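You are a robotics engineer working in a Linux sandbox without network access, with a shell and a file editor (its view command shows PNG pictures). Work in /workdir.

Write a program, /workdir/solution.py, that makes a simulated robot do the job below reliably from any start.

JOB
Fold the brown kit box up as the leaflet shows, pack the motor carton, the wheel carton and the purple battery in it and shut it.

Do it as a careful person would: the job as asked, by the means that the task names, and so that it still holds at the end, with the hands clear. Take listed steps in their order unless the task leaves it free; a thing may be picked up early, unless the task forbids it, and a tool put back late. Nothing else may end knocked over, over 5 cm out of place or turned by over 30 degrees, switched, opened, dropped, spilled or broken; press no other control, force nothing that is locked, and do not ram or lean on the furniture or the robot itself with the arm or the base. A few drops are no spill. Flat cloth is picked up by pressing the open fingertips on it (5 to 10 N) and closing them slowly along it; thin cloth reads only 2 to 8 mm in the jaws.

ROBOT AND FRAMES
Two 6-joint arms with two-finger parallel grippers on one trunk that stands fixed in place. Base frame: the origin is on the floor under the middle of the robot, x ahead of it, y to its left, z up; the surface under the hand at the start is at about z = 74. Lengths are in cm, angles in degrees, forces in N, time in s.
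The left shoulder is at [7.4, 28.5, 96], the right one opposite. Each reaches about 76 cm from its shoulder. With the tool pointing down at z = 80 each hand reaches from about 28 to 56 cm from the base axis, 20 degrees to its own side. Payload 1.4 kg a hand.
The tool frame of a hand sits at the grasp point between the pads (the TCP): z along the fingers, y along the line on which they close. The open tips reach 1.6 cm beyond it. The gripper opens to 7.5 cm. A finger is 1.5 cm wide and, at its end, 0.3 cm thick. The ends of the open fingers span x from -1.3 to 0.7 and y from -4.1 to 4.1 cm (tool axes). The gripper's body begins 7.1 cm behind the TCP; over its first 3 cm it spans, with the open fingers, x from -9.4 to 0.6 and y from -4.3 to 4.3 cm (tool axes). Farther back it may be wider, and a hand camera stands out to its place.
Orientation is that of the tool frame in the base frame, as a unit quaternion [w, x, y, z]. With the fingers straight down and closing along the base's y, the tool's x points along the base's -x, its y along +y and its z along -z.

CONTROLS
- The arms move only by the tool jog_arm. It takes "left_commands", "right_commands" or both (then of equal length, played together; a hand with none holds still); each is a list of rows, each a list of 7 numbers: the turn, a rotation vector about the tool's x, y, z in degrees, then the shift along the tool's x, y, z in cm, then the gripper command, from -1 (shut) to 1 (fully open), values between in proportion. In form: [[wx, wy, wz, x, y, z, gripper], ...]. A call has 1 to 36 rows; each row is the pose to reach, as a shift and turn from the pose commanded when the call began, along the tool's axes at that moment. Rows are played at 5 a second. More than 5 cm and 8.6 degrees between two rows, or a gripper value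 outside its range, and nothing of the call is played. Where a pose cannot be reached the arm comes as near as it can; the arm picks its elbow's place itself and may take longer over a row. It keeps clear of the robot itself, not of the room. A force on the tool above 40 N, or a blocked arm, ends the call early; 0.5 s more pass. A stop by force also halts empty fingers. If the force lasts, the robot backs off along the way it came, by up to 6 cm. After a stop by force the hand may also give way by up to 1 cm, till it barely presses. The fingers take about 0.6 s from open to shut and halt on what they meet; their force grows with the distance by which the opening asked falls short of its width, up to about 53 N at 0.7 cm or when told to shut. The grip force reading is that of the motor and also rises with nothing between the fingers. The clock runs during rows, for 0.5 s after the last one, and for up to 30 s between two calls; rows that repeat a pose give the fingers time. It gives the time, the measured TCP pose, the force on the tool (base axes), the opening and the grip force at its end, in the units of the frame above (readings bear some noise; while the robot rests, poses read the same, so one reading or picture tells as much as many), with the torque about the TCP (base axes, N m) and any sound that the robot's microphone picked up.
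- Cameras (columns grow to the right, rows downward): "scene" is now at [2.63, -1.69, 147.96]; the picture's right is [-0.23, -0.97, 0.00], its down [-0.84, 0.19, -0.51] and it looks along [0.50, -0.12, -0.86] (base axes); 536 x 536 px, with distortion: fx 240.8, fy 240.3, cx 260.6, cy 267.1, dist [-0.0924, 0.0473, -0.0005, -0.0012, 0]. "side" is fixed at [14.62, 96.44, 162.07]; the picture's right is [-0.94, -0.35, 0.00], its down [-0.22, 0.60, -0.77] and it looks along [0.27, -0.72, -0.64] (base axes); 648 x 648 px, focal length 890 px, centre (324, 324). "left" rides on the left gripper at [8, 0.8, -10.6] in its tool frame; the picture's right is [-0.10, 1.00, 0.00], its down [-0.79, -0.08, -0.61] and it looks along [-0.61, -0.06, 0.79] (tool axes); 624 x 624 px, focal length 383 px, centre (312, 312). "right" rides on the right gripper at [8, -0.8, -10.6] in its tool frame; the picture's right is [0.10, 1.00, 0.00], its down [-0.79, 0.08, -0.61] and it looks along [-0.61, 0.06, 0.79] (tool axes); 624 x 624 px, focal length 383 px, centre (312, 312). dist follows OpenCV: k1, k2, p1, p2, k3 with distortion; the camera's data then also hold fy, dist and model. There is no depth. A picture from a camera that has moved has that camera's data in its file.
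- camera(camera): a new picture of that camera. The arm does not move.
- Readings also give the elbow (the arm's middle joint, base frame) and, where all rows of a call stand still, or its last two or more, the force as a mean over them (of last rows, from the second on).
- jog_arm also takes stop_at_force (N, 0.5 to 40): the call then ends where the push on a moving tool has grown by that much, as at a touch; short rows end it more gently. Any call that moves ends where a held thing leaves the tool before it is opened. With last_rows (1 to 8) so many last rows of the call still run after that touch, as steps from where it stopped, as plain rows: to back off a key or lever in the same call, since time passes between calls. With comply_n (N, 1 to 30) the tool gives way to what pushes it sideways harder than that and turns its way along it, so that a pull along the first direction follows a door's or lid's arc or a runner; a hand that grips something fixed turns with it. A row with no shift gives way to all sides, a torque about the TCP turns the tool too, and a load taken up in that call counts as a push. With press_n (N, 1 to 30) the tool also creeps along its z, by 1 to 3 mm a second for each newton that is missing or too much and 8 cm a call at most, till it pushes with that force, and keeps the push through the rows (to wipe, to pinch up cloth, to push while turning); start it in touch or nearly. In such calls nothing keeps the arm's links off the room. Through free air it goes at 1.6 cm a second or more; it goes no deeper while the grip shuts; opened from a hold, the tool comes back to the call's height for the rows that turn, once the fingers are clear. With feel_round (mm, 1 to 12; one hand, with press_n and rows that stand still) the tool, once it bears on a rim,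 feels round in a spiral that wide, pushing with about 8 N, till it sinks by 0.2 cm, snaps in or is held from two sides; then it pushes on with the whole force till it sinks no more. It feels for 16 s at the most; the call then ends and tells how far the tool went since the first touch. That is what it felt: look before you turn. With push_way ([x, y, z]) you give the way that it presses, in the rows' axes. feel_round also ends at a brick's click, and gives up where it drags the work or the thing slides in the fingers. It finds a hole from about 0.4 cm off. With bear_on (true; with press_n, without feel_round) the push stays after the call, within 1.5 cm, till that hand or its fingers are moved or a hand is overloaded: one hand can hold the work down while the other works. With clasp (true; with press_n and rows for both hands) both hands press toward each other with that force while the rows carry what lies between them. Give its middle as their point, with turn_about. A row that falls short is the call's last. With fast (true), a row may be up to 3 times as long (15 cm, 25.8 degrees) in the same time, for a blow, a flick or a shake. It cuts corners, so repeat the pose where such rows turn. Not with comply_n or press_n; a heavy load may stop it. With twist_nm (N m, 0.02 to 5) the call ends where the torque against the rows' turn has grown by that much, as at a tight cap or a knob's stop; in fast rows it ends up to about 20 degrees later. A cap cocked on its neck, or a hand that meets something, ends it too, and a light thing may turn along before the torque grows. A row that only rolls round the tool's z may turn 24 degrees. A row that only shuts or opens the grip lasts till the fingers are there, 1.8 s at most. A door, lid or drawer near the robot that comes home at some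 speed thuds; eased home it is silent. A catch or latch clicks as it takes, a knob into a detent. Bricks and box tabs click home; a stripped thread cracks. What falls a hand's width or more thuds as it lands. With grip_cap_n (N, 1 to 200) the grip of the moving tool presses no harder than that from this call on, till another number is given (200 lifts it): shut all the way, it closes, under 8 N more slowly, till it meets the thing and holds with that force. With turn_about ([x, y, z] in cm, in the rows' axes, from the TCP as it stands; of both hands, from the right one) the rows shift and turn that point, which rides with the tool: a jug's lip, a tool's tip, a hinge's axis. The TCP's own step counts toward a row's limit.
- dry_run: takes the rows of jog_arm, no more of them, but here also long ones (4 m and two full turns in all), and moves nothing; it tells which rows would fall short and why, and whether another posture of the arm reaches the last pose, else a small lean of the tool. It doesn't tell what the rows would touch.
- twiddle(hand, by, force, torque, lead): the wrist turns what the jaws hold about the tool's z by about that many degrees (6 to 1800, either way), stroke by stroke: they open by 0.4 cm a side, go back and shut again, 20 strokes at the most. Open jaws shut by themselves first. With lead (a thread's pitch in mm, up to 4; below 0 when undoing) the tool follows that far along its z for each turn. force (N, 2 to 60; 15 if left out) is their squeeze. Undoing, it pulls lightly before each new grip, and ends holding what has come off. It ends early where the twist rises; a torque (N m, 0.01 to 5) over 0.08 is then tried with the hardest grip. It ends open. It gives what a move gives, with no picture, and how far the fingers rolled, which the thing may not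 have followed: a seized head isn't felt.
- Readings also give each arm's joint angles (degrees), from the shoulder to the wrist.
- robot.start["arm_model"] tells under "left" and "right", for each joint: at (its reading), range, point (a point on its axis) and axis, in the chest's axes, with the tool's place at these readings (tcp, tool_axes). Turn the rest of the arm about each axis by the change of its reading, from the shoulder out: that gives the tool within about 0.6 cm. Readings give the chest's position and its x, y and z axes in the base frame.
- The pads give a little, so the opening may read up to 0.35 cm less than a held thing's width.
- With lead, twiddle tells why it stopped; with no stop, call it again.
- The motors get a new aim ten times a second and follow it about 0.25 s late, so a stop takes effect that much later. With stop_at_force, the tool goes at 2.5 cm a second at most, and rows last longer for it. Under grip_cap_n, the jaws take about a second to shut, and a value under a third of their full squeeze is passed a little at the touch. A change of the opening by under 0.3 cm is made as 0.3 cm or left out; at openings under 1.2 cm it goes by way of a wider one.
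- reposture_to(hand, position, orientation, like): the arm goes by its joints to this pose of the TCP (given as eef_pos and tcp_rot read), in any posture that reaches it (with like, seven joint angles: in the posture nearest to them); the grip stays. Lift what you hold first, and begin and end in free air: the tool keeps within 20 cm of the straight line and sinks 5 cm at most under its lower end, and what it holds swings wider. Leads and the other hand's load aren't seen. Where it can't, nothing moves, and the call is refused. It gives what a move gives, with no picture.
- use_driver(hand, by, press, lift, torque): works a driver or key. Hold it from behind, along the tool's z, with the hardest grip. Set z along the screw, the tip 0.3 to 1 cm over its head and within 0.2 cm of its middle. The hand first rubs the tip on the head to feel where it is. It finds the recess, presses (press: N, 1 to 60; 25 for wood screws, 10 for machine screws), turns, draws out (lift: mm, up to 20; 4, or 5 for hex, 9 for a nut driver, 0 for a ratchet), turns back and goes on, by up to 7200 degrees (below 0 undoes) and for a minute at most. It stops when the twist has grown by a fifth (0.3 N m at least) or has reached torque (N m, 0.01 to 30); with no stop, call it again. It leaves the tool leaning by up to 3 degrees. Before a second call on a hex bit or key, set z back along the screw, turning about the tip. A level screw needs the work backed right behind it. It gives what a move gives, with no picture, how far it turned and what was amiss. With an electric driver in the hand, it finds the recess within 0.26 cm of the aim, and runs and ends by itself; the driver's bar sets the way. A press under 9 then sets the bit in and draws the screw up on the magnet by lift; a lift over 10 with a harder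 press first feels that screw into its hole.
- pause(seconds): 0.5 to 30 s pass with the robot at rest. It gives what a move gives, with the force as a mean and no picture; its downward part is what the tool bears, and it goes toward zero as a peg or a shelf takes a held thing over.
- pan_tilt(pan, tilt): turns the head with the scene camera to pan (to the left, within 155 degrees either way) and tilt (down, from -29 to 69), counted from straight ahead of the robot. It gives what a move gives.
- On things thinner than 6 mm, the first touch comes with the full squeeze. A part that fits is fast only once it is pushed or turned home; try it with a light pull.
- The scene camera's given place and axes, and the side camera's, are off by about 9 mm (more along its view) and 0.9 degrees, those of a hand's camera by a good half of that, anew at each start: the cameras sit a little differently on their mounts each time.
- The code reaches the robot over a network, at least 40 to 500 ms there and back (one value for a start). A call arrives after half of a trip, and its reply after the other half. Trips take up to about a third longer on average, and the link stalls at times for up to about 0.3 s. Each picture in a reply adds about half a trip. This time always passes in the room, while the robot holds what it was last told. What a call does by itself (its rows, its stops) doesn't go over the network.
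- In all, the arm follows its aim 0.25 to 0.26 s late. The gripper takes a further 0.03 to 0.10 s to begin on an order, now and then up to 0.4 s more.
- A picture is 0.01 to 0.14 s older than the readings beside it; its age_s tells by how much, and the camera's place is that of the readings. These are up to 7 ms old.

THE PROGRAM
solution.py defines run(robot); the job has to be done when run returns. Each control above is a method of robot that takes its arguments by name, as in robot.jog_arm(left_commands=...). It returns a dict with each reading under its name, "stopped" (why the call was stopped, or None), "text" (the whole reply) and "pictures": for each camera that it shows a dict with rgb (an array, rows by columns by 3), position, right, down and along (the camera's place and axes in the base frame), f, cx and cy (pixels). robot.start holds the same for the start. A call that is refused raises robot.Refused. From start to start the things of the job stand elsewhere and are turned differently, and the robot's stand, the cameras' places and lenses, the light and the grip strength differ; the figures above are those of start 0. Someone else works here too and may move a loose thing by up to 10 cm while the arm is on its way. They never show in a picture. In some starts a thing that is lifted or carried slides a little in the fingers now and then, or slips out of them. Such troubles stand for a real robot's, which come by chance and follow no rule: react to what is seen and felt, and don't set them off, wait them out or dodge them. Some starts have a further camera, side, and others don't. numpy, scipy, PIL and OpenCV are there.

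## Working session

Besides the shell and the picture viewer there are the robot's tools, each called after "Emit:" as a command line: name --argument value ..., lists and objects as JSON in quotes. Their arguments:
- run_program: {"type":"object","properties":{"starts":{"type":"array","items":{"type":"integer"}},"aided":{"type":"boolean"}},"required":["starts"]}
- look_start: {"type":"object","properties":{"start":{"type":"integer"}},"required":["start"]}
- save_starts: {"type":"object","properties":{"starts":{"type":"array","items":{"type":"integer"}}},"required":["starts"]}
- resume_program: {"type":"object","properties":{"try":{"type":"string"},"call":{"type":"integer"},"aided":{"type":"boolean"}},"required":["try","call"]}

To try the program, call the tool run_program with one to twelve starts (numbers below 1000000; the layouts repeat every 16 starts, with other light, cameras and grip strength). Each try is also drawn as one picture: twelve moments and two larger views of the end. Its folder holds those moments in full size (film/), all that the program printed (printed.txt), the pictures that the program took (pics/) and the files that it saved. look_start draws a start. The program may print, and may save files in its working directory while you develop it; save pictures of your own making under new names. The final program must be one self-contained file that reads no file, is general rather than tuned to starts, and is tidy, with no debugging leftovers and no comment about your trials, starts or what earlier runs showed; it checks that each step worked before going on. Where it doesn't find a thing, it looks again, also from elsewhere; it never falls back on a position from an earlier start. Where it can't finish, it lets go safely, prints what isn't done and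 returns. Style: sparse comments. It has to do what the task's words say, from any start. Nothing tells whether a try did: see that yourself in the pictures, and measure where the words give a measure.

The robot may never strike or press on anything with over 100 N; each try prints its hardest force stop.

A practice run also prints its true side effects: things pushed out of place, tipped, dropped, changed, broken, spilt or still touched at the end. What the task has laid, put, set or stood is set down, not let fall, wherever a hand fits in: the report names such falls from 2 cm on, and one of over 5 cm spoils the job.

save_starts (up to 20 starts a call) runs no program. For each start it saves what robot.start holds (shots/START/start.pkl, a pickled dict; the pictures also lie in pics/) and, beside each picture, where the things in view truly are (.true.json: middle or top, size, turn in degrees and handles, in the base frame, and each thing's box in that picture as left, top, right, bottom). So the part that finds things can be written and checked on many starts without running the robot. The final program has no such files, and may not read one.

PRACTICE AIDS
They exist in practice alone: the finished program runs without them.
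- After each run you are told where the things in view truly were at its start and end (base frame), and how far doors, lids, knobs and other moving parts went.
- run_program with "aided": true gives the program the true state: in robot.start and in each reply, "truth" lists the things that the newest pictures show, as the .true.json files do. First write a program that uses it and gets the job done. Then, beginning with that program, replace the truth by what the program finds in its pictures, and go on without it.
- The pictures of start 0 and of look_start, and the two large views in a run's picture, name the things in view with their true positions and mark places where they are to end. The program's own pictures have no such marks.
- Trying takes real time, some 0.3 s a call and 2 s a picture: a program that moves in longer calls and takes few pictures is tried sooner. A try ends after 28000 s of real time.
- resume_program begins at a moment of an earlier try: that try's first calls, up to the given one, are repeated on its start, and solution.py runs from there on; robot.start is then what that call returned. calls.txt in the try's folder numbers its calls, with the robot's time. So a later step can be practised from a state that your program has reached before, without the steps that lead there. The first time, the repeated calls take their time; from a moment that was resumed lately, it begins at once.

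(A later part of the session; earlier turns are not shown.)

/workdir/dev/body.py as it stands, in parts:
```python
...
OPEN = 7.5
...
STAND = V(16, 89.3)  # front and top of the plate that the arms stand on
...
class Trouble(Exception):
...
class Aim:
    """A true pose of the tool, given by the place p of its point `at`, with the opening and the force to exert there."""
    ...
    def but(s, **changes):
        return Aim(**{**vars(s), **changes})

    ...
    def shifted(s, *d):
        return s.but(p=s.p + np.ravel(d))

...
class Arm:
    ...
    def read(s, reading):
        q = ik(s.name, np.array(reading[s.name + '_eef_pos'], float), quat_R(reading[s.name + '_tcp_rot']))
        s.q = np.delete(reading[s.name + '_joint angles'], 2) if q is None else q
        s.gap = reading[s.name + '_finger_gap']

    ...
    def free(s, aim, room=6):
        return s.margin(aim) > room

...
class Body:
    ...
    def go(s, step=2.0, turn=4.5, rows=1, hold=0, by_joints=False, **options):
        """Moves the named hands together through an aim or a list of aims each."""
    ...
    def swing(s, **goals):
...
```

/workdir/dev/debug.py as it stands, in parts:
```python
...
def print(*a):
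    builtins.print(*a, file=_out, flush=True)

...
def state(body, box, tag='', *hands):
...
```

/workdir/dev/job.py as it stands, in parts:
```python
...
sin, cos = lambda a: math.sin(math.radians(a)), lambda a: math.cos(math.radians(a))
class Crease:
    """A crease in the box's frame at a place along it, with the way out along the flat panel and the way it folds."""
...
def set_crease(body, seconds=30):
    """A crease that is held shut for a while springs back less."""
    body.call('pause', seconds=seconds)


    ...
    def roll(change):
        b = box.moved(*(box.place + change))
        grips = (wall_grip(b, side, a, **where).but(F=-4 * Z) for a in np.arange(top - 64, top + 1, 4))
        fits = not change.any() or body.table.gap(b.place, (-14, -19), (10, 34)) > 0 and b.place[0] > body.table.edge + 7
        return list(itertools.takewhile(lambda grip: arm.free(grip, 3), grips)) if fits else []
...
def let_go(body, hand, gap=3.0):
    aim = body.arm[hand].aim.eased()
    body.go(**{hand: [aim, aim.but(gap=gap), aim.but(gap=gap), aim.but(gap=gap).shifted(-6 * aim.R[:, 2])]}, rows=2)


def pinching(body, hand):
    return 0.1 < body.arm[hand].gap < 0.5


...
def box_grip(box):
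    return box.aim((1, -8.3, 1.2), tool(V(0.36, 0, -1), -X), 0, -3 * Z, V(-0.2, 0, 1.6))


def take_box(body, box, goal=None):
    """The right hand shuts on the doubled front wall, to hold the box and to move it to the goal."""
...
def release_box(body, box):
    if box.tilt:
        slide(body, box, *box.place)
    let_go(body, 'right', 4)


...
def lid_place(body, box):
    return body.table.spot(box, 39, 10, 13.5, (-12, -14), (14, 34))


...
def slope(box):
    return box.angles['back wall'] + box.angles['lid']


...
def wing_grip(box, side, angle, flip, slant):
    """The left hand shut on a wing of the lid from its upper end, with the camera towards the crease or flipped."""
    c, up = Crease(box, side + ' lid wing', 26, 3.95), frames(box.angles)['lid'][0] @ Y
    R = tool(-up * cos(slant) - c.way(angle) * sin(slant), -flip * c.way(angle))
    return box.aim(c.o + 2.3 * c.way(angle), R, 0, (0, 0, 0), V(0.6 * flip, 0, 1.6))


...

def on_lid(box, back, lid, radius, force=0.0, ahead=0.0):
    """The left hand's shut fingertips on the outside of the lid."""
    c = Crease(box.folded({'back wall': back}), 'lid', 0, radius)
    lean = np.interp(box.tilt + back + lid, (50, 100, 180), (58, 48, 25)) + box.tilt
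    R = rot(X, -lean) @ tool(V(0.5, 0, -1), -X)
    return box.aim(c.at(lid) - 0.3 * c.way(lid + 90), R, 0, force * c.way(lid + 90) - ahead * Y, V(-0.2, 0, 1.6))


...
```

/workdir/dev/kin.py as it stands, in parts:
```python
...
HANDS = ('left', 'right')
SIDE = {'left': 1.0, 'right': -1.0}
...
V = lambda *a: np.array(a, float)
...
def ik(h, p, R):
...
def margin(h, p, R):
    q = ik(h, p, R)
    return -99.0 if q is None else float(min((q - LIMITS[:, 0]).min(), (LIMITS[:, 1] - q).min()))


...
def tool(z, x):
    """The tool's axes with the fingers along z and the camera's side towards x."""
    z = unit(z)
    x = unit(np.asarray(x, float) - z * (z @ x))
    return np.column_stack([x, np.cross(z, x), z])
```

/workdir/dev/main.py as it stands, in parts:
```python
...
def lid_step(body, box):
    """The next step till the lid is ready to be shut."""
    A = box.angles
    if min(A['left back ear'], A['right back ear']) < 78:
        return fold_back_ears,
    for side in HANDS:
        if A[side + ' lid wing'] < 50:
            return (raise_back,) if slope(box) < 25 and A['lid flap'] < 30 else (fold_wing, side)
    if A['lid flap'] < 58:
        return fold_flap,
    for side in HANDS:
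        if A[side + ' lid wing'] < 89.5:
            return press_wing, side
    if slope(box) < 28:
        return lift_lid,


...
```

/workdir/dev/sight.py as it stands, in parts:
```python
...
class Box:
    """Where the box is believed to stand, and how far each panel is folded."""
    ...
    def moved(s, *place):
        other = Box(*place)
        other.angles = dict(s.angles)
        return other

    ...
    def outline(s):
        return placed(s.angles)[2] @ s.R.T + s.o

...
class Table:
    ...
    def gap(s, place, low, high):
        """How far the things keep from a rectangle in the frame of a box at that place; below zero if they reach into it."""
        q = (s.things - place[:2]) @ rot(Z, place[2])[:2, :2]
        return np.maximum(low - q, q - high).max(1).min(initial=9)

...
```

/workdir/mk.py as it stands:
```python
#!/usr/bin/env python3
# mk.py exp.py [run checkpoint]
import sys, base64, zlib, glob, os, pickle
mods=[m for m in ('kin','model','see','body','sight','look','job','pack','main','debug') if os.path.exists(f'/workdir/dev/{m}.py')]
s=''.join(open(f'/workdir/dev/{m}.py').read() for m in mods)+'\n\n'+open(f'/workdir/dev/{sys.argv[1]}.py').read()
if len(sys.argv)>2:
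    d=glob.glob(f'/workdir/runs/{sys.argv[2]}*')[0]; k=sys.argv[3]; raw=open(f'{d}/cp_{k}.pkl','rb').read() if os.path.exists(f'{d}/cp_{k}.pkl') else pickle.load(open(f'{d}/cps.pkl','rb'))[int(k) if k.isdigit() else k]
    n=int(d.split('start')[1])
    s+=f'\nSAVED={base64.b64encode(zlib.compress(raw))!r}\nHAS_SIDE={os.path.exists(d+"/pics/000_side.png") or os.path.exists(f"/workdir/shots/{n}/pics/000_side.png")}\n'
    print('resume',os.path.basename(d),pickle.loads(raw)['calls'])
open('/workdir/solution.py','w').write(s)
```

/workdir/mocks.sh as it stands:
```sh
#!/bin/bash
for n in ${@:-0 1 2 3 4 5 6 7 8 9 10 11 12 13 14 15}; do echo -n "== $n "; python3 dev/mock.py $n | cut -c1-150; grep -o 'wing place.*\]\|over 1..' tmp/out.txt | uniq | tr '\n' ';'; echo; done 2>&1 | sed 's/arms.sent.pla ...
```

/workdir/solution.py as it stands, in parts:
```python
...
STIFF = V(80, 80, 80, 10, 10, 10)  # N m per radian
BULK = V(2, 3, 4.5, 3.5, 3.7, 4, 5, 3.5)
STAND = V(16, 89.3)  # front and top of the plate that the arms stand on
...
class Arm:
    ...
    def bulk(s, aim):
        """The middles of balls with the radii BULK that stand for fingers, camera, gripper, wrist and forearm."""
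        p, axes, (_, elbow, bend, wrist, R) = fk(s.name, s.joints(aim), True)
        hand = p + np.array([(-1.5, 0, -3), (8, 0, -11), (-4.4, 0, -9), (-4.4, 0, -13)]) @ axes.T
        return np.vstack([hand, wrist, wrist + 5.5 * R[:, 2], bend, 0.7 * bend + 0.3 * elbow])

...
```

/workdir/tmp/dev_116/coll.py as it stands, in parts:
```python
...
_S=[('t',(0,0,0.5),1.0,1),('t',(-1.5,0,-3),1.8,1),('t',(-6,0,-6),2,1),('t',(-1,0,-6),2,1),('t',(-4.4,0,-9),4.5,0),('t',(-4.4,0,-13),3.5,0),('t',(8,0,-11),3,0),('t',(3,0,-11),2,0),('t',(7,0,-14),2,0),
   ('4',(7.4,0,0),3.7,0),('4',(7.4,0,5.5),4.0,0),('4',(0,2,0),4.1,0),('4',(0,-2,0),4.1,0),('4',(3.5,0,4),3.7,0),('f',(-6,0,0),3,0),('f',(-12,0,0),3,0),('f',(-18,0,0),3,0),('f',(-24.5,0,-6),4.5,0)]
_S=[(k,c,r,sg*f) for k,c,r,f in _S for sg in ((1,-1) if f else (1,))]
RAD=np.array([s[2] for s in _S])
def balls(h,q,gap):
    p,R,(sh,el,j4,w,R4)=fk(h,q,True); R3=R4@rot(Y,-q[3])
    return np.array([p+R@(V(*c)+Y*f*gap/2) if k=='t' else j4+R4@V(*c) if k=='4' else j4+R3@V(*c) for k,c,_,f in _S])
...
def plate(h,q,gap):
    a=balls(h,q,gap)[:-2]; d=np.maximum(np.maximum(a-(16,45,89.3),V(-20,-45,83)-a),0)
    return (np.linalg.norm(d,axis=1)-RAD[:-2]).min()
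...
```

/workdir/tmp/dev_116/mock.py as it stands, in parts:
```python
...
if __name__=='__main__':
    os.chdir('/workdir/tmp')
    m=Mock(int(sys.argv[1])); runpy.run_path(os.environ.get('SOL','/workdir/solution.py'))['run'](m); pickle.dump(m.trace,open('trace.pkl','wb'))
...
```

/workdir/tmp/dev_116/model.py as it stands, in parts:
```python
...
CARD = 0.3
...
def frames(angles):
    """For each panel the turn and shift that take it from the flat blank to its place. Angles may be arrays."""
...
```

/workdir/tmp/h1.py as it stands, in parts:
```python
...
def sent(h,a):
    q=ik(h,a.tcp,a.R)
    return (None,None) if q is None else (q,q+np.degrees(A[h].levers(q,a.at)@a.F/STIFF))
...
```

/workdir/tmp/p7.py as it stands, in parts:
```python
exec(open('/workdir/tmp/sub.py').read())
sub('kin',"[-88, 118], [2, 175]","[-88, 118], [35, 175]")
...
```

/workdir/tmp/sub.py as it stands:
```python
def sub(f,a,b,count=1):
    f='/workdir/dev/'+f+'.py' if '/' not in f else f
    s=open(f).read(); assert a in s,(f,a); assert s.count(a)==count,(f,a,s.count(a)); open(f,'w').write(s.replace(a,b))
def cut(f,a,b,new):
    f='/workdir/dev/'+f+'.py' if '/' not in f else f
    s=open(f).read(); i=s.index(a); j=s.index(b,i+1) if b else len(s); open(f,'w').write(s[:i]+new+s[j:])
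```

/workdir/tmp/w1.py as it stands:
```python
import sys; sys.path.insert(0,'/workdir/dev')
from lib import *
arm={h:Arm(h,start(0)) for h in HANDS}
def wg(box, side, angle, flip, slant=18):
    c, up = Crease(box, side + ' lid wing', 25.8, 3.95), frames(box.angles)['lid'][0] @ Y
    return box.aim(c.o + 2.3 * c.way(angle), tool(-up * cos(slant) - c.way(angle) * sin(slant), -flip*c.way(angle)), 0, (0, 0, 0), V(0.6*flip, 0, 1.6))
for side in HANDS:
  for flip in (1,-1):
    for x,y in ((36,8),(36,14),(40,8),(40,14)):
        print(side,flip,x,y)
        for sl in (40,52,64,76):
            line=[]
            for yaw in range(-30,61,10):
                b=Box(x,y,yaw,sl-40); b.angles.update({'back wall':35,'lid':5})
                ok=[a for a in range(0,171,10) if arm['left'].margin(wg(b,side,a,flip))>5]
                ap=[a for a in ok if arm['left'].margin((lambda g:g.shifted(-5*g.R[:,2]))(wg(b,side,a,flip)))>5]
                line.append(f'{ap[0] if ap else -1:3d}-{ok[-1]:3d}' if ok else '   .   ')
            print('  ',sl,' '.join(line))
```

```bash
cd /workdir && cat dev/coll.py; grep -n "def wing_grip" -A 32 tmp/dev_116/job.py; grep -h "wing:" runs/*/out.txt | cut -c1-200 | tail -30
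```

```text
import numpy as np
from kin import *
_S=[('t',(0,0,0.5),1.0,1),('t',(-1.5,0,-3),1.8,1),('t',(-6,0,-6),2,1),('t',(-1,0,-6),2,1),('t',(-4.4,0,-9),4.5,0),('t',(-4.4,0,-13),3.5,0),('t',(8,0,-11),3,0),('t',(3,0,-11),2,0),('t',(7,0,-14),2,0),
   ('4',(7.4,0,0),3.7,0),('4',(7.4,0,5.5),4.0,0),('4',(0,2,0),4.1,0),('4',(0,-2,0),4.1,0),('4',(3.5,0,4),3.7,0),('f',(-6,0,0),3,0),('f',(-12,0,0),3,0),('f',(-18,0,0),3,0),('f',(-24.5,0,-6),4.5,0)]
_S=[(k,c,r,sg*f) for k,c,r,f in _S for sg in ((1,-1) if f else (1,))]
RAD=np.array([s[2] for s in _S])
def balls(h,q,gap):
    p,R,(sh,el,j4,w,R4)=fk(h,q,True); R3=R4@rot(Y,-q[3])
    return np.array([p+R@(V(*c)+Y*f*gap/2) if k=='t' else j4+R4@V(*c) if k=='4' else j4+R3@V(*c) for k,c,_,f in _S])
def apart(ql,qr,gl,gr):
    a,b=balls('left',ql,gl),balls('right',qr,gr)
    return (np.linalg.norm(a[:,None]-b[None],axis=2)-RAD[:,None]-RAD[None]).min()
def plate(h,q,gap):
    a=balls(h,q,gap)[:-2]; d=np.maximum(np.maximum(a-(16,45,89.3),V(-20,-45,83)-a),0)
    return (np.linalg.norm(d,axis=1)-RAD[:-2]).min()
def floor(h,q,gap):
    return (balls(h,q,gap)[4:,2]-RAD[4:]).min()-74
def items(q,gap,centres):
    a=balls('right',q,gap); d=np.inf
    for c in centres:
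        d=min(d,(np.hypot(np.maximum(np.linalg.norm(a[:,:2]-c[:2],axis=1)-3,0),np.maximum(a[:,2]-77.4,0))-RAD).min())
    return d
428:def wing_grip(box, side, angle, flip, slant):
429-    """The left hand shut on a wing of the lid from its upper end, with the camera towards the crease or flipped."""
430-    c, up = Crease(box, side + ' lid wing', 26, 3.95), frames(box.angles)['lid'][0] @ Y
431-    R = tool(-up * cos(slant) - c.way(angle) * sin(slant), -flip * c.way(angle))
432-    return box.aim(c.o + 2.3 * c.way(angle), R, 0, (0, 0, 0), V(0.6 * flip, 0, 1.6))
433-
434-
435-def wing_roll(arm, box, side, top=124):
436-    """The merit of the best roll of a wing that is in reach, the open jaws about the wing, and the grips along the way."""
437-    now, best = box.angles[side + ' lid wing'], (0, None, [])
438-    for slant, flip, skip in itertools.product((14, 4), (1, -1), (0, 15, 30)):
439-        around = wing_grip(box, side, now, flip, slant).but(R=wing_grip(box, side, now + skip, flip, slant).R, gap=5)
440-        if top - skip / 3 > best[0] + 3 and arm.free(around, 4) and arm.free(around.shifted(-5 * around.R[:, 2]), 4):
441-            angles = np.linspace(now + skip, top, 12)
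442-            grips = list(itertools.takewhile(lambda grip: arm.free(grip, 4), (wing_grip(box, side, a, flip, slant) for a in angles)))
443-            if grips and angles[len(grips) - 1] - skip / 3 > best[0]:
444-                best = angles[len(grips) - 1] - skip / 3, around, grips
445-    return best
446-
447-
448-def wing_place(body, box, table, side):
449-    """The place and tilt of the box at which the left wrist can roll that wing; None if it stands about as well."""
450-    merit = lambda b: wing_roll(body.arm['left'], b, side)[0] - abs(b.place[2]) / 4
451-    places = [box.moved(*p, max(38 - slope(box), 0)) for p in itertools.product(range(34, 44, 2), (5, 8, 11), (0, 9, 18))]
452-    places = [b for b in places if table.gap(b.place, (-10, -10), (10, 10)) > 0 and b.place[0] > table.edge + 9 and b.outline()[:, 0].min() > STAND[0] + 1.5]
453-    if not places:
454-        raise Trouble('there is no room to turn the box')
455-    best = max(places, key=merit)
456-    print('wing place', side, best.place, merit(best), merit(box))  #DEV
457-    return V(*best.place, best.tilt) if merit(best) > merit(box) + 12 else None
458-
459-
460-def fold_wing(body, box, side):
[73 184s] right lid wing: box 0.1 -0.0 0.2 y0 t0 | RLW 13 FLAP 20 LS 19
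[82 202s] left lid wing: box 0.1 -0.1 0.2 y0 t0 | LLW 6 FLAP 20 RLW 13 LS 19
[79 192s] right lid wing: box -1.1 0.0 0.2 y0 t0 | RLW 15 FLAP 12 LS 11
[91 215s] left lid wing: box 0.1 -0.1 0.2 y0 t0 | LLW 15 FLAP 12 RLW 15 LS 11
FAILED the left hand cannot reach [19.9 29.8 87.9] ['exp:1218', 'fold_wing:1066', 'swing:575']
[301 847s] wing: box 0.1 -0.0 0.6 y2 t18 | BW 33 LID 4 FLAP -12 LBE 90 LLW 153 | l -6.5,22.2,11.3 e 0.1,0.4,0.1 F -1,-2,-1 g 0.3/52
[311 875s] wing: box -0.1 0.0 0.3 y1 t18 | BW 32 LID 3 FLAP -16 LLW 82 RBE 92 RLW 151 | l 6.4,22.4,10.7 e -0.2,0.6,-0.5 F -2,2,4 g 0.2/53
[301 848s] wing: box -0.1 -0.3 1.3 y5 t19 | BW 22 LID 7 FLAP -18 LLW 154 | l -7.1,23.5,10.8 e -1.0,0.9,-0.0 F 7,3,7 g 0.3/53
[311 876s] wing: box -0.0 -0.7 1.9 y-6 t20 | BW 15 LID 7 FLAP -13 LLW 82 RLW 142 | l 6.6,24.1,10.9 e 0.5,0.7,0.4 F -5,5,5 g 0.3/53
FAILED stopped in row 4 (left hand): the arm was blocked; the commanded pose is now the measured one ['exp:1245', 'press_wing:1099', 'go:540']
FAILED stopped in row 18 (right hand): the arm was blocked (forearm on something outside); the commanded pose is now the measured one ['exp:1831', 'swing:599', 'go:564']
[271 604s] wing: box 0.5 -0.1 3.2 y8 t19 | BW -4 LID -18 FLAP -17 LBE 90 LLW 95 | l -9.9,22.3,10.5 e -2.4,0.8,-1.5 F 7,1,6 g 0.3/53
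[281 629s] wing: box 1.0 0.6 2.9 y9 t15 | BW 14 LID -28 FLAP -17 LBE 90 LLW 98 | l -9.5,22.2,10.5 e -2.1,1.0,-1.8 F 7,2,9 g 0.3/53 | r 3.7,-7.1,3.0 e 2.7,1.2,1.8 F -1,1,-16 g 0.9/53
[322 745s] wing: box 0.0 0.7 0.4 y-0 t3 | WT 89 BW 36 RBE 90 RLW 123 | l 7.4,21.3,11.8 e 0.0,-0.1,-0.3 F -1,1,1 g 0.2/53 | r 1.3,-7.8,1.5 e 0.3,0.5,0.3 F -1,-1,-11 g 0.9/53
```

```bash
cd /workdir && grep -l "LLW 153\|LLW 154" runs/*/out.txt; for r in $(grep -l "LLW 153" runs/*/out.txt); do d=$(dirname $r); ls $d; grep -n "def wing_grip" -A 40 $d/solution.py 2>/dev/null | head -60; done; ls tmp
```

```text
runs/096_start11/out.txt
runs/097_start11/out.txt
calls.txt
cps.pkl
film
film.png
log.pkl
out.txt
pics
printed.txt
solution.py
1058:def wing_grip(box, side, angle, slant=18):
1059-    """The left hand shut on a wing of the lid, from its upper end."""
1060-    c, up = Crease(box, side + ' lid wing', 25.8, 3.95), frames(box.angles)['lid'][0] @ Y
1061-    return box.aim(c.o + 2.3 * c.way(angle), tool(-up * cos(slant) - c.way(angle) * sin(slant), -c.way(angle)), 0, (0, 0, 0), V(0.6, 0, 1.6))
1062-
1063-
1064-def fold_wing(body, box, side, top=158):
1065-    arm = body.arm['left']
1066-    for first in range(0, 60, 5):
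1067-        around = wing_grip(box, side, 0).but(R=wing_grip(box, side, first).R, gap=5)
1068-        if arm.free(wing_grip(box, side, first)) and arm.free(around.shifted(-5 * around.R[:, 2])):
1069-            break
1070-    print('first', first)  #DEV
1071-    body.swing(left=around.shifted(-5 * around.R[:, 2]))
1072-    body.go(left=around, step=1.2)
1073-    state(body, box, 'around', 'left'); peek(body, box)  #DEV
1074-    body.go(left=wing_grip(box, side, first), rows=5, hold=3)
1075-    state(body, box, 'pinched', 'left')  #DEV
1076-    body.go(left=[wing_grip(box, side, a) for a in np.linspace(first, top, 12)], hold=3)
1077-    state(body, box, 'wing', 'left'); peek(body, box)  #DEV
1078-    body.go(left=[wing_grip(box, side, a) for a in np.linspace(top, 92, 5)])
1079-    let_go(body, 'left', 4)
1080-
1081-
1082-import builtins, pickle, time, base64, zlib, traceback
1083-np.set_printoptions(suppress=True, linewidth=220, precision=2)
1084-_out = open('out.txt', 'w')
1085-def print(*a):
1086-    builtins.print(*a, file=_out, flush=True)
1087-
1088-class D:
1089-    T, fresh, log, pics, calls, clock, last, cps = {}, [], [], [], 0, 0.0, None, {}
1090-
1091-def _back():
1092-    t = D.T['brown kit box']
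1093-    q = (V(*D.T['lid']['centre']) - t['centre']) @ rot(Z, t['yaw']) @ rot(X, t['tilt'])
1094-    def miss(b):
1095-        R, o = frames({'back wall': b, 'lid': D.T['lid']['now']})['lid']
1096-        return np.linalg.norm((R @ V(0, 21.625, 0.15) + o - (0, 0, 0.15) - q)[1:])
1097-    D.T['back wall'] = dict(D.T.get('back wall', {}), now=float(min(np.arange(-20, 100, 0.5), key=miss)))
1098-
a.png
all_scene.png
all_side.png
b.png
b1.py
blk.py
blk2.py
blk3.py
c1.py
c2.py
c3.py
c4.py
col.pkl
cp_cal.pkl
cps.pkl
crop.py
d1.py
dev_116
ev.py
f1.pkl
f1.py
f2.py
g1.pkl
g1.py
g2.py
g3.py
g4.py
g5.py
h1.py
h2.py
h3.py
j1.py
job_v1.py
l1.py
log.pkl
m.txt
o.py
out.txt
p1.py
p2.py
p3.py
p4.py
p5.py
p6.py
p7.py
r1.py
r2.py
r3.py
s1.py
s15.py
s2.py
s3.py
sub.py
t1.py
t2.py
t3.py
t4.py
t5.py
top.py
trace.pkl
w1.py
w2.py
w3.py
w4.py
z1.py
```

```bash
cd /workdir && cat runs/096_start11/out.txt | cut -c1-220; sed -n '/^def exp/,$p' runs/096_start11/solution.py | cut -c1-200 | head -30
```

```text
[278 785s] taken: box -0.0 -0.1 0.1 y0 t0 | LBE 90 LLW 1 RBE 92 | r 1.0,-8.3,1.1 e 0.0,-0.0,-0.1 F -0,-0,-2 g 0.9/53
[279 785s] look: box -0.0 -0.1 0.1 y0 t0 | LBE 90 LLW 1 RBE 92
[283 799s] pinched: box -0.6 0.0 -0.1 y1 t32 | BW -2 LID -1 FLAP -3 LBE 90 LLW 1 RBE 92 | l -0.0,30.9,-1.6 e -0.0,-0.0,-0.0 F -0,0,0 g 0.2/53 | r 0.8,-8.4,1.0 e -0.2,-0.1,-0.2 F -1,0,1 g 0.9/53
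[284 804s] up: box -0.1 -0.1 0.3 y1 t1 | BW 90 LID 16 FLAP -8 LLW 1 RBE 92 | l 1.0,3.7,21.7 e 1.0,0.4,0.4 F -3,-2,5 g 0.2/53 | r 1.1,-8.4,1.3 e 0.1,-0.1,0.1 F 1,0,-6 g 0.9/53
[285 804s] peek: box -0.1 -0.1 0.3 y1 t1 | BW 90 LID 16 FLAP -8 LLW 1 RBE 92
[286 808s] back: box -0.4 0.2 0.3 y0 t1 | BW 44 LID 6 FLAP 4 LBE 90 LLW 1 RBE 92 | l 1.0,23.7,17.3 e 1.0,0.8,0.1 F -2,-1,-0 g 0.2/53 | r 0.8,-8.2,1.2 e -0.2,0.1,0.0 F 1,-0,-5 g 0.9/53
[287 808s] look: box -0.4 0.2 0.3 y0 t1 | BW 44 LID 6 FLAP 3 LBE 90 LLW 1 RBE 92
[288 814s] flap: box -0.3 0.3 0.2 y1 t0 | BW 43 LID 9 FLAP 98 LBE 90 LLW 1 RBE 92 | l 0.3,21.6,16.8 e 0.3,0.3,0.1 F -4,-3,1 g 0.2/53 | r 1.0,-8.0,1.2 e -0.4,0.5,0.0 F 1,-1,-6 g 0.9/53
[289 814s] peek: box -0.3 0.3 0.2 y1 t0 | BW 43 LID 9 FLAP 98 LBE 90 LLW 1 RBE 92
[292 821s] look: box -0.3 0.3 0.2 y1 t0 | BW 34 LID 4 FLAP 51 LBE 90 LLW 1 RBE 92
[295 826s] look: box -0.3 0.3 -0.1 y1 t19 | BW 34 LID 4 FLAP 51 LBE 90 RBE 92
first 0
[297 834s] around: box 0.0 -0.0 0.0 y0 t19 | BW 30 LID 3 FLAP 50 LBE 90 LLW 1 RBE 92 | l -10.8,22.5,10.3 e 0.2,0.2,-0.2 F -0,-1,0 g 5.0/0
[298 834s] peek: box 0.0 -0.0 0.0 y0 t19 | BW 30 LID 3 FLAP 50 LBE 90 LLW 1 RBE 92
[299 836s] pinched: box 0.0 -0.0 0.0 y0 t19 | BW 34 LID 4 FLAP 50 LBE 90 LLW -2 RBE 92 | l -11.0,22.2,10.3 e -0.0,-0.2,-0.2 F -1,2,1 g 0.2/53
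[301 847s] wing: box 0.1 -0.0 0.6 y2 t18 | BW 33 LID 4 FLAP -12 LBE 90 LLW 153 | l -6.5,22.2,11.3 e 0.1,0.4,0.1 F -1,-2,-1 g 0.3/52
[302 847s] peek: box 0.1 -0.0 0.6 y2 t18 | BW 33 LID 4 FLAP -15 LBE 90 LLW 154
[305 855s] look: box 0.1 -0.2 0.4 y3 t18 | BW 34 LID 4 FLAP 14 LBE 90 LLW 82 RBE 92
first 0
[307 861s] around: box -0.0 0.1 0.5 y-1 t19 | BW 30 LID 3 FLAP 14 LBE 90 RBE 92 | l 10.8,22.2,10.4 e -0.2,-0.1,-0.1 F 1,1,1 g 5.0/0
[308 861s] peek: box -0.0 0.1 0.5 y-1 t19 | BW 30 LID 3 FLAP 14 LBE 90 RBE 92
[309 864s] pinched: box -0.0 0.1 0.5 y-1 t19 | BW 35 LID 2 FLAP 14 LBE 90 RBE 92 RLW 1 | l 11.0,22.1,10.3 e -0.0,-0.2,-0.2 F 1,2,1 g 0.2/53
[311 875s] wing: box -0.1 0.0 0.3 y1 t18 | BW 32 LID 3 FLAP -16 LLW 82 RBE 92 RLW 151 | l 6.4,22.4,10.7 e -0.2,0.6,-0.5 F -2,2,4 g 0.2/53
[312 875s] peek: box -0.1 0.0 0.3 y1 t18 | BW 32 LID 3 FLAP -16 LLW 82 RBE 92 RLW 151
[315 882s] look: box -0.1 0.0 0.3 y-1 t19 | BW 35 LID 3 FLAP 1 LBE 90 RBE 92 RLW 83
def exp(body, box):
    P['mute'] = NAMES[1:4] + ['left side', 'right side', 'left front ear', 'right front ear']
    let_go(body, 'right', 4); take_box(body, box); look(body, box)
    raise_back(body, box); look(body, box, back_wall=34, lid=18)
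    fold_flap(body, box); look(body, box)
    body.swing(left=body.arm['left'].aim.shifted(7 * Z))
    slide(body, box, 41, 10, 44, max(0, 58 - box.angles['lid'] - box.angles['back wall'])); look(body, box)
    for side in HANDS:
        fold_wing(body, box, side); look(body, box)

SAVED=b'eJzFXHdAU8nzD2ABCypyFlSMHpazIFix3URBiYqKqHh6ESkGQhEiRQRb9JTzNHqoochZQCMqIkVRoiIbqpTQezUgRQEBG6Ao9wtJXihCiMDvvu8PCG93Zz8z85nZ3Tcv0Aa4+evi+NcRxkz6ACPbfXYM/icrsqk9/9MgB2s7B1sy4y/6AGujfWQGRYY+yMbU
HAS_SIDE=True
```

```bash
cd /workdir && cat > tmp/w3.py <<'EOF'
exec(open('/workdir/tmp/w1.py').read().split('for side in')[0])
for side,flip,slants in (('left',-1,(32,42,52)),('left',1,(25,40)),('right',-1,(32,42))):
  for slant in slants:
    for x,y in ((35,8),(39,6),(39,10),(39,14),(43,8)):
        line=[]
        for sl in (30,38,50):
          for yaw in (-10,0,10,20):
            b=Box(x,y,yaw,max(sl-38,0)); b.angles.update({'back wall':min(sl,38)-5,'lid':5})
            ok=[a for a in range(0,171,5) if arm['left'].margin(wg(b,side,a,flip,slant))>4]
            ap=[a for a in ok if arm['left'].margin((lambda g:g.shifted(-4*g.R[:,2]))(wg(b,side,a,flip,slant)))>4]
            l=ap[0] if ap else -1
            while l>=0 and l+5 in ok: l+=5
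            line.append(f'{ap[0]:3d}-{l:3d}' if ap else '   .   ')
          line.append('|')
        print(side,flip,slant,x,y,' '.join(line))
EOF
python3 tmp/w3.py
```

```text
left -1 32 35 8  35-135  35-155  90-165    .    |  25-140  25-155  55-150  95-135 |   0-125   0-130   0-110  20- 75 |
left -1 32 39 6  20-130  35-150  45-155 100-145 |  20-135  25-150  25-135  60-110 |   0-120   0-120   0-100   0- 70 |
left -1 32 39 10  20-125  35-140  45-165 100-160 |  20-130  25-145  25-150  60-135 |   0-120   0-125   0-120   0- 90 |
left -1 32 39 14  20-120  35-135  45-150 100-165 |  20-125  25-135  25-155  60-150 |   0-115   0-125   0-130   0-115 |
left -1 32 43 8   0-120  25-135  35-155  50-145 |   0-120  20-140  25-140  35-115 |   0-115   0-125   0-110   0- 85 |
left -1 42 35 8  40-135  40-145  80-165 145-155 |  30-135  30-145  50-140  90-115 |   0-120   0-120  15- 95    .    |
left -1 42 39 6  30-125  40-140  50-155  85-135 |  25-130  30-140  35-130  50- 90 |   0-115   0-115   0- 90   5- 45 |
left -1 42 39 10  30-125  40-135  50-150  85-155 |  25-125  30-135  30-145  50-125 |   0-115   0-120   0-105  20- 75 |
left -1 42 39 14  30-120  40-130  50-145  85-160 |  25-125  30-130  30-145  50-140 |   0-115   0-115   0-120  10-100 |
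left -1 42 43 8   0-120  30-130  40-145  55-135 |  10-120  25-130  30-130  40-105 |   0-110   0-115   0-100   5- 70 |
left -1 52 35 8  45-130  50-140  75-155 100-145 |  40-130  40-135  50-130    .    |  10-115  10-110  30- 75    .    |
left -1 52 39 6  35-125  45-135  55-145  75-110 |  35-125  40-130  40-115    .    |  10-110  10-105  15- 70    .    |
left -1 52 39 10  35-125  45-130  55-145  75-150 |  35-125  40-130  40-135  45-105 |  10-110  10-110  10- 95    .    |
left -1 52 39 14  35-120  45-130  55-140  75-150 |  35-120  40-130  40-135  45-130 |  10-110  10-110  10-110  25- 80 |
left -1 52 43 8  25-115  35-125  45-140  55-125 |  20-115  30-125  40-125  40- 85 |   0-105  10-105  10- 90  10- 50 |
left 1 25 35 8 105-130 100-155  85-170    .    |  95-140  85-165  65-170  80-170 |  75-130  55-150  25-170  25-170 |
left 1 25 39 6 100-125  90-145  70-170    .    |  85-130  75-155  55-170  45-170 |  70-120  50-140  25-170   0-170 |
left 1 25 39 10   0-  0 100-140  85-165    .    |  95-125  85-145  70-170  45-170 |  80-120  65-135  40-160  15-170 |
left 1 25 39 14   0-  0 105-130 100-150    .    |   0-  0  95-135  85-160  70-170 |  85-115  75-125  60-145  30-170 |
left 1 25 43 8 100-115  90-135  75-160  55-170 |  90-120  75-135  60-170  40-170 |  75-115  60-125  35-150   5-170 |
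left 1 40 35 8  90-130  75-145  65-160  90-120 |  75-130  60-145  55-165  80-170 |  55-120  30-125  25-140   5-170 |
left 1 40 39 6  85-125  65-135  55-155  65-170 |  70-125  50-135  45-155  50-170 |  55-115  30-120  10-130   5-165 |
left 1 40 39 10  95-120  80-135  60-150  65-170 |  80-125  65-135  45-150  50-170 |  65-115  45-120  20-125  10-145 |
left 1 40 39 14 100-120  90-130  80-140  65-160 |  90-120  80-130  60-140  50-160 |  75-115  60-120  35-125  25-135 |
left 1 40 43 8  85-115  70-125  50-140  55-165 |  75-120  60-125  40-140  45-165 |  60-110  40-115  20-120  10-135 |
right -1 32 35 8  90-170  75-170  60-170  45-155 |  85-170  75-170  60-170  50-165 |  95-170  85-170  80-170  75-170 |
right -1 32 39 6  95-170  80-170  65-170  45-170 |  95-170  80-170  65-170  60-170 | 100-170  90-170  85-170  85-170 |
right -1 32 39 10 100-170  85-170  70-170  55-170 |  95-170  85-170  70-170  55-170 | 100-170  95-170  85-170  75-170 |
right -1 32 39 14 110-170  90-170  75-170  65-170 | 100-170  90-170  75-170  65-170 | 105-170  95-170  85-170  80-170 |
right -1 32 43 8 110-170  90-170  75-170  55-170 | 105-170  90-170  75-170  60-170 | 110-170 100-170  90-170  80-170 |
right -1 42 35 8  85-170  75-170  65-170  55-155 |  85-170  75-170  65-170  60-165 |  95-170  90-170  85-170  85-170 |
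right -1 42 39 6  90-170  80-170  70-170  55-170 |  90-170  80-170  70-170  65-170 | 100-170  95-170  90-170  90-170 |
right -1 42 39 10  95-170  85-170  75-170  60-170 |  90-170  85-170  75-170  65-170 | 100-170  95-170  90-170  85-170 |
right -1 42 39 14 100-170  85-170  75-170  65-170 |  95-170  85-170  80-170  70-170 | 100-170  95-170  90-170  85-170 |
right -1 42 43 8 100-170  90-170  75-170  65-170 | 100-170  90-170  80-170  70-170 | 105-170 100-170  95-170  90-170 |
```

```bash
cd /workdir && cat > tmp/ed.py <<'EOF'
exec(open('/workdir/tmp/sub.py').read())
cut('job','def wing_grip(','def on_lid(', '''def wing_grip(box, side, angle, slant, least=0, gap=0.0, clear=0.0):
    """The left hand's outer pad on a wing of the lid, from the wing's upper end. The jaws are rolled by the least angle or more."""
    c, up = Crease(box, side + ' lid wing', 26, 3.95), frames(box.angles)['lid'][0] @ Y
    way = c.way(max(angle, least))
    R = tool(-up * cos(slant) - way * sin(slant), -way)
    pad = V(0.6, -np.sign(R[:, 1] @ c.way(angle + 90)) * gap / 2, 1.6)
    return box.aim(c.o + 2.2 * c.way(angle) - clear * c.way(angle + 90), R, gap, (0, 0, 0), pad)


def wing_roll(arm, box, side, top=112):
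    """The merit of the best roll of a wing that is in reach, the way of the open jaws to it, and the grips along the roll."""
    now, best = box.angles[side + ' lid wing'], (0, [], [])
    for skip, slant in itertools.product((0, 15, 30, 45), (14, 4, 28, 40, -6)):
        first = now + skip
        around = wing_grip(box, side, now, slant, first, 6, 3 * cos(skip))
        approach = [around.shifted(-4.5 * around.R[:, 2]), around]
        if top - skip / 4 > best[0] + 2 and all(arm.free(aim, 4) for aim in approach):
            angles = np.linspace(first, top, 10)
            grips = list(itertools.takewhile(lambda grip: arm.free(grip, 4), (wing_grip(box, side, a, slant) for a in angles)))
            if grips and angles[len(grips) - 1] - skip / 4 > best[0]:
                approach += [wing_grip(box, side, a, slant, first, 3) for a in np.linspace(now, first, 3)]
                best = angles[len(grips) - 1] - skip / 4, approach, grips
    return best


def wing_place(body, box, side):
    """The place and tilt of the box at which the left wrist can roll that wing; None if it stands about as well."""
    table = body.table
    merit = lambda b: wing_roll(body.arm['left'], b, side)[0] - abs(b.place - box.place) @ (0.5, 0.2, 0.25) - b.tilt / 4
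    places = [box.moved(*p, max(steep - slope(box), 0)) for *p, steep in itertools.product((*range(35, 44, 3), box.place[0]), (6, 10), (0, 9, 18), (38, 50))]
    places = [b for b in places if table.gap(b.place, (-10, -10), (10, 10)) > 0 and b.place[0] > table.edge + 9 and b.outline()[:, 0].min() > STAND[0] + 1.5]
    if not places:
        raise Trouble('there is no room to turn the box')
    best = max(places, key=merit)
    print('wing place', side, V(*best.place, best.tilt, merit(best), merit(box)).round())  #DEV
    return V(*best.place, best.tilt) if merit(best) > merit(box) + 3 else None


def fold_wing(body, box, side):
    """Shuts the left hand on a wing and rolls the wrist."""
    take_box(body, box, wing_place(body, box, side))
    _, approach, grips = wing_roll(body.arm['left'], box, side)
    if not grips:
        raise Trouble(f'the {side} wing is out of reach')
    body.swing(left=approach[0])
    body.go(left=approach[1:], step=1.2)
    body.go(left=grips[0], hold=3, grip_cap_n=50)
    body.go(left=grips[0], grip_cap_n=200)
    state(body, box, f'pinched {len(grips)}', 'left')  #DEV
    if not pinching(body, 'left'):
        raise Trouble(f'the {side} wing was missed')
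    body.go(left=grips, right=box_grip(box).but(F=-10 * Z), hold=2)
    set_crease(body, 10)
    state(body, box, 'wing', *HANDS)  #DEV
    body.go(left=grips[::-1][:6])
    let_go(body, 'left', 4)
    release_box(body, box)
    box.angles[side + ' lid wing'] = 60


def press_wing(body, box, side):
    """One fingertip pins the lid to the table, and the shutting jaws draw the other over the wing and press it flat."""
    inward = X * SIDE[side]

    def aim(gap, down=0.0, share=0.0, pin=3.6):
        lean = np.interp(gap, (1.8, 3.5, 6, OPEN), (14, 23, 23, 17))
        R = tool(-inward * sin(lean) - Z * cos(lean), Y)
        lid, place = frames({n: box.angles[n] * share for n in ('back wall', 'lid')})['lid']
        return box.aim(lid @ (V(0, 22.5, CARD) - pin * inward) + place, R, gap, -down * Z, V(0, np.sign(R[:, 1] @ inward) * gap / 2, 1.6))
    wide = np.interp(box.angles[side + ' lid wing'], (40, 90), (6.4, 3.6))
    take_box(body, box, lid_place(body, box))
    body.swing(left=aim(OPEN, 0, 1, wide).shifted(8 * Z))
    body.go(left=[aim(OPEN, 0, share, wide) for share in (1, 0.5, 0)] + [aim(OPEN, 2, 0, 3.3), aim(OPEN, 10)], step=1.2, hold=1)
    state(body, box, 'pinned', 'left')  #DEV
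    over = [aim(gap, np.interp(gap, (1.5, 6), (23, 14))) for gap in np.arange(7, 1.7, -0.4)]
    body.go(left=over + over[-1:] * 5 + [aim(1.8, 12)])
    state(body, box, 'pressed', 'left')  #DEV
    body.go(left=[aim(gap, 10) for gap in (3, 4, 5, 6, OPEN)] + [aim(OPEN), aim(OPEN).shifted(9 * Z)])
    release_box(body, box)
    box.angles.update({side + ' lid wing': 96, 'back wall': 1, 'lid': 1})


''')
sub('main',"lid wing'] < 50","lid wing'] < 42")
EOF
python3 tmp/ed.py; ./mk.py e54; time ./mocks.sh; grep near tmp/m.txt | grep wing | cut -c1-150 | sort | uniq | head -40
```

```text
== 0 mock ok 793
over 150;over 154;wing place left [ 40.  10.  18.   7. 102.   0.];wing place right [ 40.  10.  18.   0. 112. 112.];
== 1 mock ok 841
over 150;over 154;wing place left [ 40.   6.  18.   7. 101.   0.];wing place right [ 40.   6.  18.   0. 112. 112.];
== 2 mock ok 803
over 150;over 154;wing place left [ 40.  10.  18.   7. 102.   0.];wing place right [ 40.  10.  18.   0. 112. 112.];
== 3 mock ok 742
over 150;over 154;wing place left [ 38.   6.  18.   7. 102.   0.];wing place right [ 38.   6.  18.   0. 112. 112.];
== 4 mock ok 777
over 150;over 154;wing place left [ 39.  10.  18.   7. 102.   0.];wing place right [ 39.  10.  18.   0. 112. 112.];
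== 5 mock ok 803
over 150;over 154;wing place left [ 43.   6.  18.   7. 101.   0.];wing place right [ 43.   6.  18.   0. 112. 112.];
== 6 mock ok 824
over 150;over 154;wing place left [ 42.   6.  18.   7. 101.   0.];wing place right [ 42.   6.  18.   0. 112. 112.];
== 7 mock ok 772
over 150;over 154;wing place left [ 39.  10.  18.   7. 102.   0.];wing place right [ 39.  10.  18.   0. 112. 112.];
== 8 mock ok 837
over 150;over 154;wing place left [ 35.   6.   0.   7. 102.   0.];wing place right [ 35.   6.   9.   0. 110.  87.];
== 9 mock ok 799
over 150;over 154;wing place left [ 37.   6.  18.   7. 101.   0.];wing place right [ 37.   6.  18.   0. 112. 112.];
== 10 mock ok 763
over 150;over 154;wing place left [ 39.  10.  18.   7. 102.   0.];wing place right [ 39.  10.  18.   0. 112. 112.];
== 11 mock ok 773
over 150;over 154;wing place left [ 38.  10.  18.   7. 102.   0.];wing place right [ 38.  10.  18.   0. 112. 112.];
== 12 mock ok 766
over 150;over 154;wing place left [ 38.  10.  18.   7. 102.   0.];wing place right [ 38.  10.  18.   0. 112. 112.];
== 13 mock ok 793
over 150;over 154;wing place left [ 38.   6.  18.   7. 101.   0.];wing place right [ 38.   6.  18.   0. 112. 112.];
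== 14 mock ok 818
over 150;over 154;wing place left [ 42.   6.  18.   7. 101.   0.];wing place right [ 42.   6.  18.   0. 112. 112.];
== 15 mock ok 835
over 150;over 154;wing place left [ 39.  10.  18.   7. 103.   0.];wing place right [ 39.  10.  18.   0. 112. 112.];
  near fold wing left/fold_wing:1505:left  [22.5 22.5  0.2  6.6  6.4 -0.8 12.7]
  near fold wing left/fold_wing:1505:left  [24.  23.4 -1.2  6.6  4.  -0.4  7.1]
  near fold wing left/fold_wing:1505:left  [24.  23.5 -1.3  6.6  4.9 -0.7  9.1]
  near fold wing left/fold_wing:1505:left  [24.  23.6  0.   6.6  7.8 -0.8 11.2]
  near fold wing left/fold_wing:1505:left  [24.  23.6 -0.1  6.6  7.6 -0.8  7.2]
  near fold wing left/fold_wing:1505:left  [24.  23.6 -0.1  6.6  7.7 -0.8  8.7]
  near fold wing left/fold_wing:1505:left  [24.  23.6 -1.2  6.6  4.4 -0.5 19.4]
  near fold wing left/fold_wing:1505:left  [24.  23.7 -0.1  6.6  7.6 -0.8  9.5]
  near fold wing left/fold_wing:1505:left  [24.  23.7 -1.3  6.6  5.4 -0.7 12.4]
  near fold wing left/fold_wing:1505:left  [24.  23.7 -1.3  6.6  5.4 -0.7 15.6]
  near fold wing left/fold_wing:1505:left  [24.  23.7 -1.3  6.6  5.4 -0.7 22.4]
  near fold wing left/fold_wing:1505:left  [24.  23.8 -1.3  6.6  4.9 -0.7 26.4]
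  near fold wing left/fold_wing:1505:left  [24.  23.8 -1.3  6.6  5.4 -0.7 15.4]
  near fold wing left/fold_wing:1505:left  [24.1 23.7 -0.7  6.6  8.2 -0.4 11.9]
  near fold wing left/fold_wing:1505:left  [24.1 23.7 -0.9  6.6  8.4 -0.6 10.9]
  near fold wing left/fold_wing:1505:left  [24.2 23.8 -0.9  6.6  9.  -0.7  4.3]
  near fold wing left/fold_wing:1506:left  [25.8 26.2  1.   6.6  6.5 -0.7 26.4]
  near fold wing left/fold_wing:1506:left  [25.8 26.3  0.9  6.6  6.  -0.7 19.4]
  near fold wing left/fold_wing:1506:left  [25.8 26.3  1.   6.6  7.  -0.7 12.4]
  near fold wing left/fold_wing:1506:left  [25.8 26.3  1.   6.6  7.  -0.7 15.4]
  near fold wing left/fold_wing:1506:left  [25.8 26.3  1.   6.6  7.  -0.7 15.6]
  near fold wing left/fold_wing:1506:left  [25.8 26.3  1.   6.6  7.  -0.7 22.4]
  near fold wing left/fold_wing:1506:left  [25.8 26.5  0.9  6.6  5.5 -0.7  7.1]
  near fold wing left/fold_wing:1506:left  [25.8 26.5  1.   6.6  6.5 -0.7  9.1]
  near fold wing left/fold_wing:1507:left  [25.8 26.2  1.   6.6  6.5 -0.7 26.4]
  near fold wing left/fold_wing:1507:left  [25.8 26.3  0.9  6.6  6.  -0.7 19.4]
  near fold wing left/fold_wing:1507:left  [25.8 26.3  1.   6.6  7.  -0.7 12.4]
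  near fold wing left/fold_wing:1507:left  [25.8 26.3  1.   6.6  7.  -0.7 15.4]
  near fold wing left/fold_wing:1507:left  [25.8 26.3  1.   6.6  7.  -0.7 15.6]
  near fold wing left/fold_wing:1507:left  [25.8 26.3  1.   6.6  7.  -0.7 22.4]
  near fold wing left/fold_wing:1507:left  [25.8 26.5  0.9  6.6  5.5 -0.7  7.1]
  near fold wing left/fold_wing:1507:left  [25.8 26.5  1.   6.6  6.5 -0.7  9.1]
  near fold wing left/fold_wing:1511:left  [12.9 14.2  1.   6.6  6.5 -8.2 26.4]
  near fold wing left/fold_wing:1511:left  [12.9 14.4  1.   6.6  7.  -8.8 15.4]
  near fold wing left/fold_wing:1511:left  [12.9 14.5  1.   6.6  7.  -8.9 12.4]
  near fold wing left/fold_wing:1511:left  [12.9 14.5  1.   6.6  7.  -8.9 15.6]
  near fold wing left/fold_wing:1511:left  [12.9 14.5  1.   6.6  7.  -8.9 22.4]
  near fold wing left/fold_wing:1511:left  [12.9 14.6  0.9  6.6  6.  -9.  19.4]
  near fold wing left/fold_wing:1511:left  [12.9 14.8  1.   6.6  6.5 -9.1  9.1]
  near fold wing left/fold_wing:1511:left  [13.  14.8  0.9  6.6  5.5 -9.2  7.1]
real	6m18.078s
user	6m16.297s
sys	0m1.612s
```

```bash
cd /workdir && python3 dev/mock.py 11 >/dev/null; cat > tmp/x.py <<'EOF'
import sys; sys.path.insert(0,'/workdir/dev')
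from lib import *
import coll
T=pickle.load(open('/workdir/tmp/trace.pkl','rb'))
for i,r in enumerate(T):
    a=Aim(**r['left']); q=ik('left',a.tcp,a.R)
    if q is None: continue
    b=coll.balls('left',q,a.gap)[:-2]; d=np.linalg.norm(np.maximum(np.maximum(b-(16,45,89.3),V(-20,-45,83)-b),0),axis=1)-coll.RAD[:-2]
    if d.min()<0.5: print(i,a.p,q.round(),d.argmin(),coll._S[d.argmin()],b[d.argmin()],d.min().round(1))
EOF
python3 tmp/x.py
```

```text
1497 [19.7  28.07 89.  ] [ 94. -63. 164.  70. 135. -42.] 3 ('t', (-1.5, 0, -3), 1.8, -1) [15.35 27.18 91.42] 0.3
1498 [20.49 27.9  88.22] [ 85. -67. 167.  63. 133. -55.] 3 ('t', (-1.5, 0, -3), 1.8, -1) [16.14 27.   90.64] -0.5
1499 [21.28 27.72 87.44] [ 76. -71. 170.  57. 130. -66.] 5 ('t', (-6, 0, -6), 2, -1) [12.44 23.85 90.3 ] -1.0
1500 [21.62 26.67 88.37] [ 78. -67. 168.  55. 131. -64.] 5 ('t', (-6, 0, -6), 2, -1) [12.79 22.79 91.23] -0.1
```

```bash
cd /workdir && cat > tmp/ed.py <<'EOF'
exec(open('/workdir/tmp/sub.py').read())
sub('body','BULK = V(2, 3, 4.5, 3.5, 3.7, 4, 5, 3.5)','BULK = V(1.8, 1.8, 1.8, 1.8, 3, 4.5, 3.5, 3.7, 4, 5, 3.5)')
sub('body','''        hand = p + np.array([(-1.5, 0, -3), (8, 0, -11), (-4.4, 0, -9), (-4.4, 0, -13)]) @ axes.T
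''','''        fingers = [(x, y * aim.gap, z) for x, z in ((-1.5, -3), (-6, -6)) for y in (-0.5, 0.5)]
        hand = p + np.array(fingers + [(8, 0, -11), (-4.4, 0, -9), (-4.4, 0, -13)]) @ axes.T
''')
sub('job','all(arm.free(aim, 4) for aim in approach)','all(arm.free(aim, 6) for aim in approach)')
sub('job','lambda grip: arm.free(grip, 4), (wing_grip','lambda grip: arm.free(grip, 5), (wing_grip')
EOF
python3 tmp/ed.py; ./mk.py e54
sed -i "s#os.chdir('/workdir/tmp')#os.makedirs(d:=f'/workdir/tmp/mock{sys.argv[1]}',exist_ok=True); os.chdir(d)#" dev/mock.py
cat > mocks.sh <<'EOF'
#!/bin/bash
one() { n=$1; { echo -n "== $n "; OMP_NUM_THREADS=1 OPENBLAS_NUM_THREADS=1 python3 dev/mock.py $n 2>&1 | cut -c1-150; grep -o 'wing place.*\]\|over 1..' tmp/mock$n/out.txt | uniq | tr '\n' ';'; echo; } | sed 's/arms.sent.plate.table.joint.endlag.items//' > tmp/m_$n.txt; }
export -f one; L=${@:-0 1 2 3 4 5 6 7 8 9 10 11 12 13 14 15}
cp solution.py tmp/sol_mock.py; export SOL=/workdir/tmp/sol_mock.py
echo $L | tr ' ' '\n' | xargs -P 2 -I{} bash -c 'one {}'
for n in $L; do cat tmp/m_$n.txt; done > tmp/m.txt; grep -v '  near' tmp/m.txt | cut -c1-230
EOF
time ./mocks.sh 11 8 9 5 4 13; grep near tmp/m.txt | grep wing | cut -c1-150 | sort | uniq | head -40
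```

```text
== 11 mock ok 777
over 150;over 154;wing place left [38.  6.  9.  7. 99.  0.];wing place right [ 38.   6.   9.   7. 110. 104.];
== 8 mock ok 833
over 150;over 154;wing place left [35.  6.  0.  7. 98.  0.];wing place right [ 35.   6.  18.   0. 108.  87.];
== 9 mock ok 799
over 150;over 154;wing place left [ 37.   6.   9.   7. 100.   0.];wing place right [ 38.   6.   9.   7. 110. 108.];
== 5 mock ok 808
over 150;over 154;wing place left [43.  6.  9.  7. 99.  0.];wing place right [ 43.   6.   9.   7. 110. 100.];
== 4 mock ok 782
over 150;over 154;wing place left [ 39.   6.   9.   7. 100.   0.];wing place right [ 39.   6.   9.   7. 110. 104.];
== 13 mock ok 797
over 150;over 154;wing place left [ 38.   6.   9.   7. 100.   0.];wing place right [ 38.   6.   9.   7. 110. 104.];
real	1m14.795s
user	2m26.522s
sys	0m0.577s
```

```bash
cd /workdir && ./mk.py e54 117_start11 270; cat runs/117_start11/calls.txt | head -5; sed -n 38,42p runs/117_start11/calls.txt | cut -c1-150
```

```text
resume 117_start11 270
1 1.7 s reposture_to
2 2.8 s reposture_to
3 2.8 s camera
4 7.6 s jog_arm
5 7.7 s camera
38 98.8 s jog_arm
39 98.8 s camera
40 99.0 s camera
41 99.1 s camera
42 103.1 s jog_arm
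```

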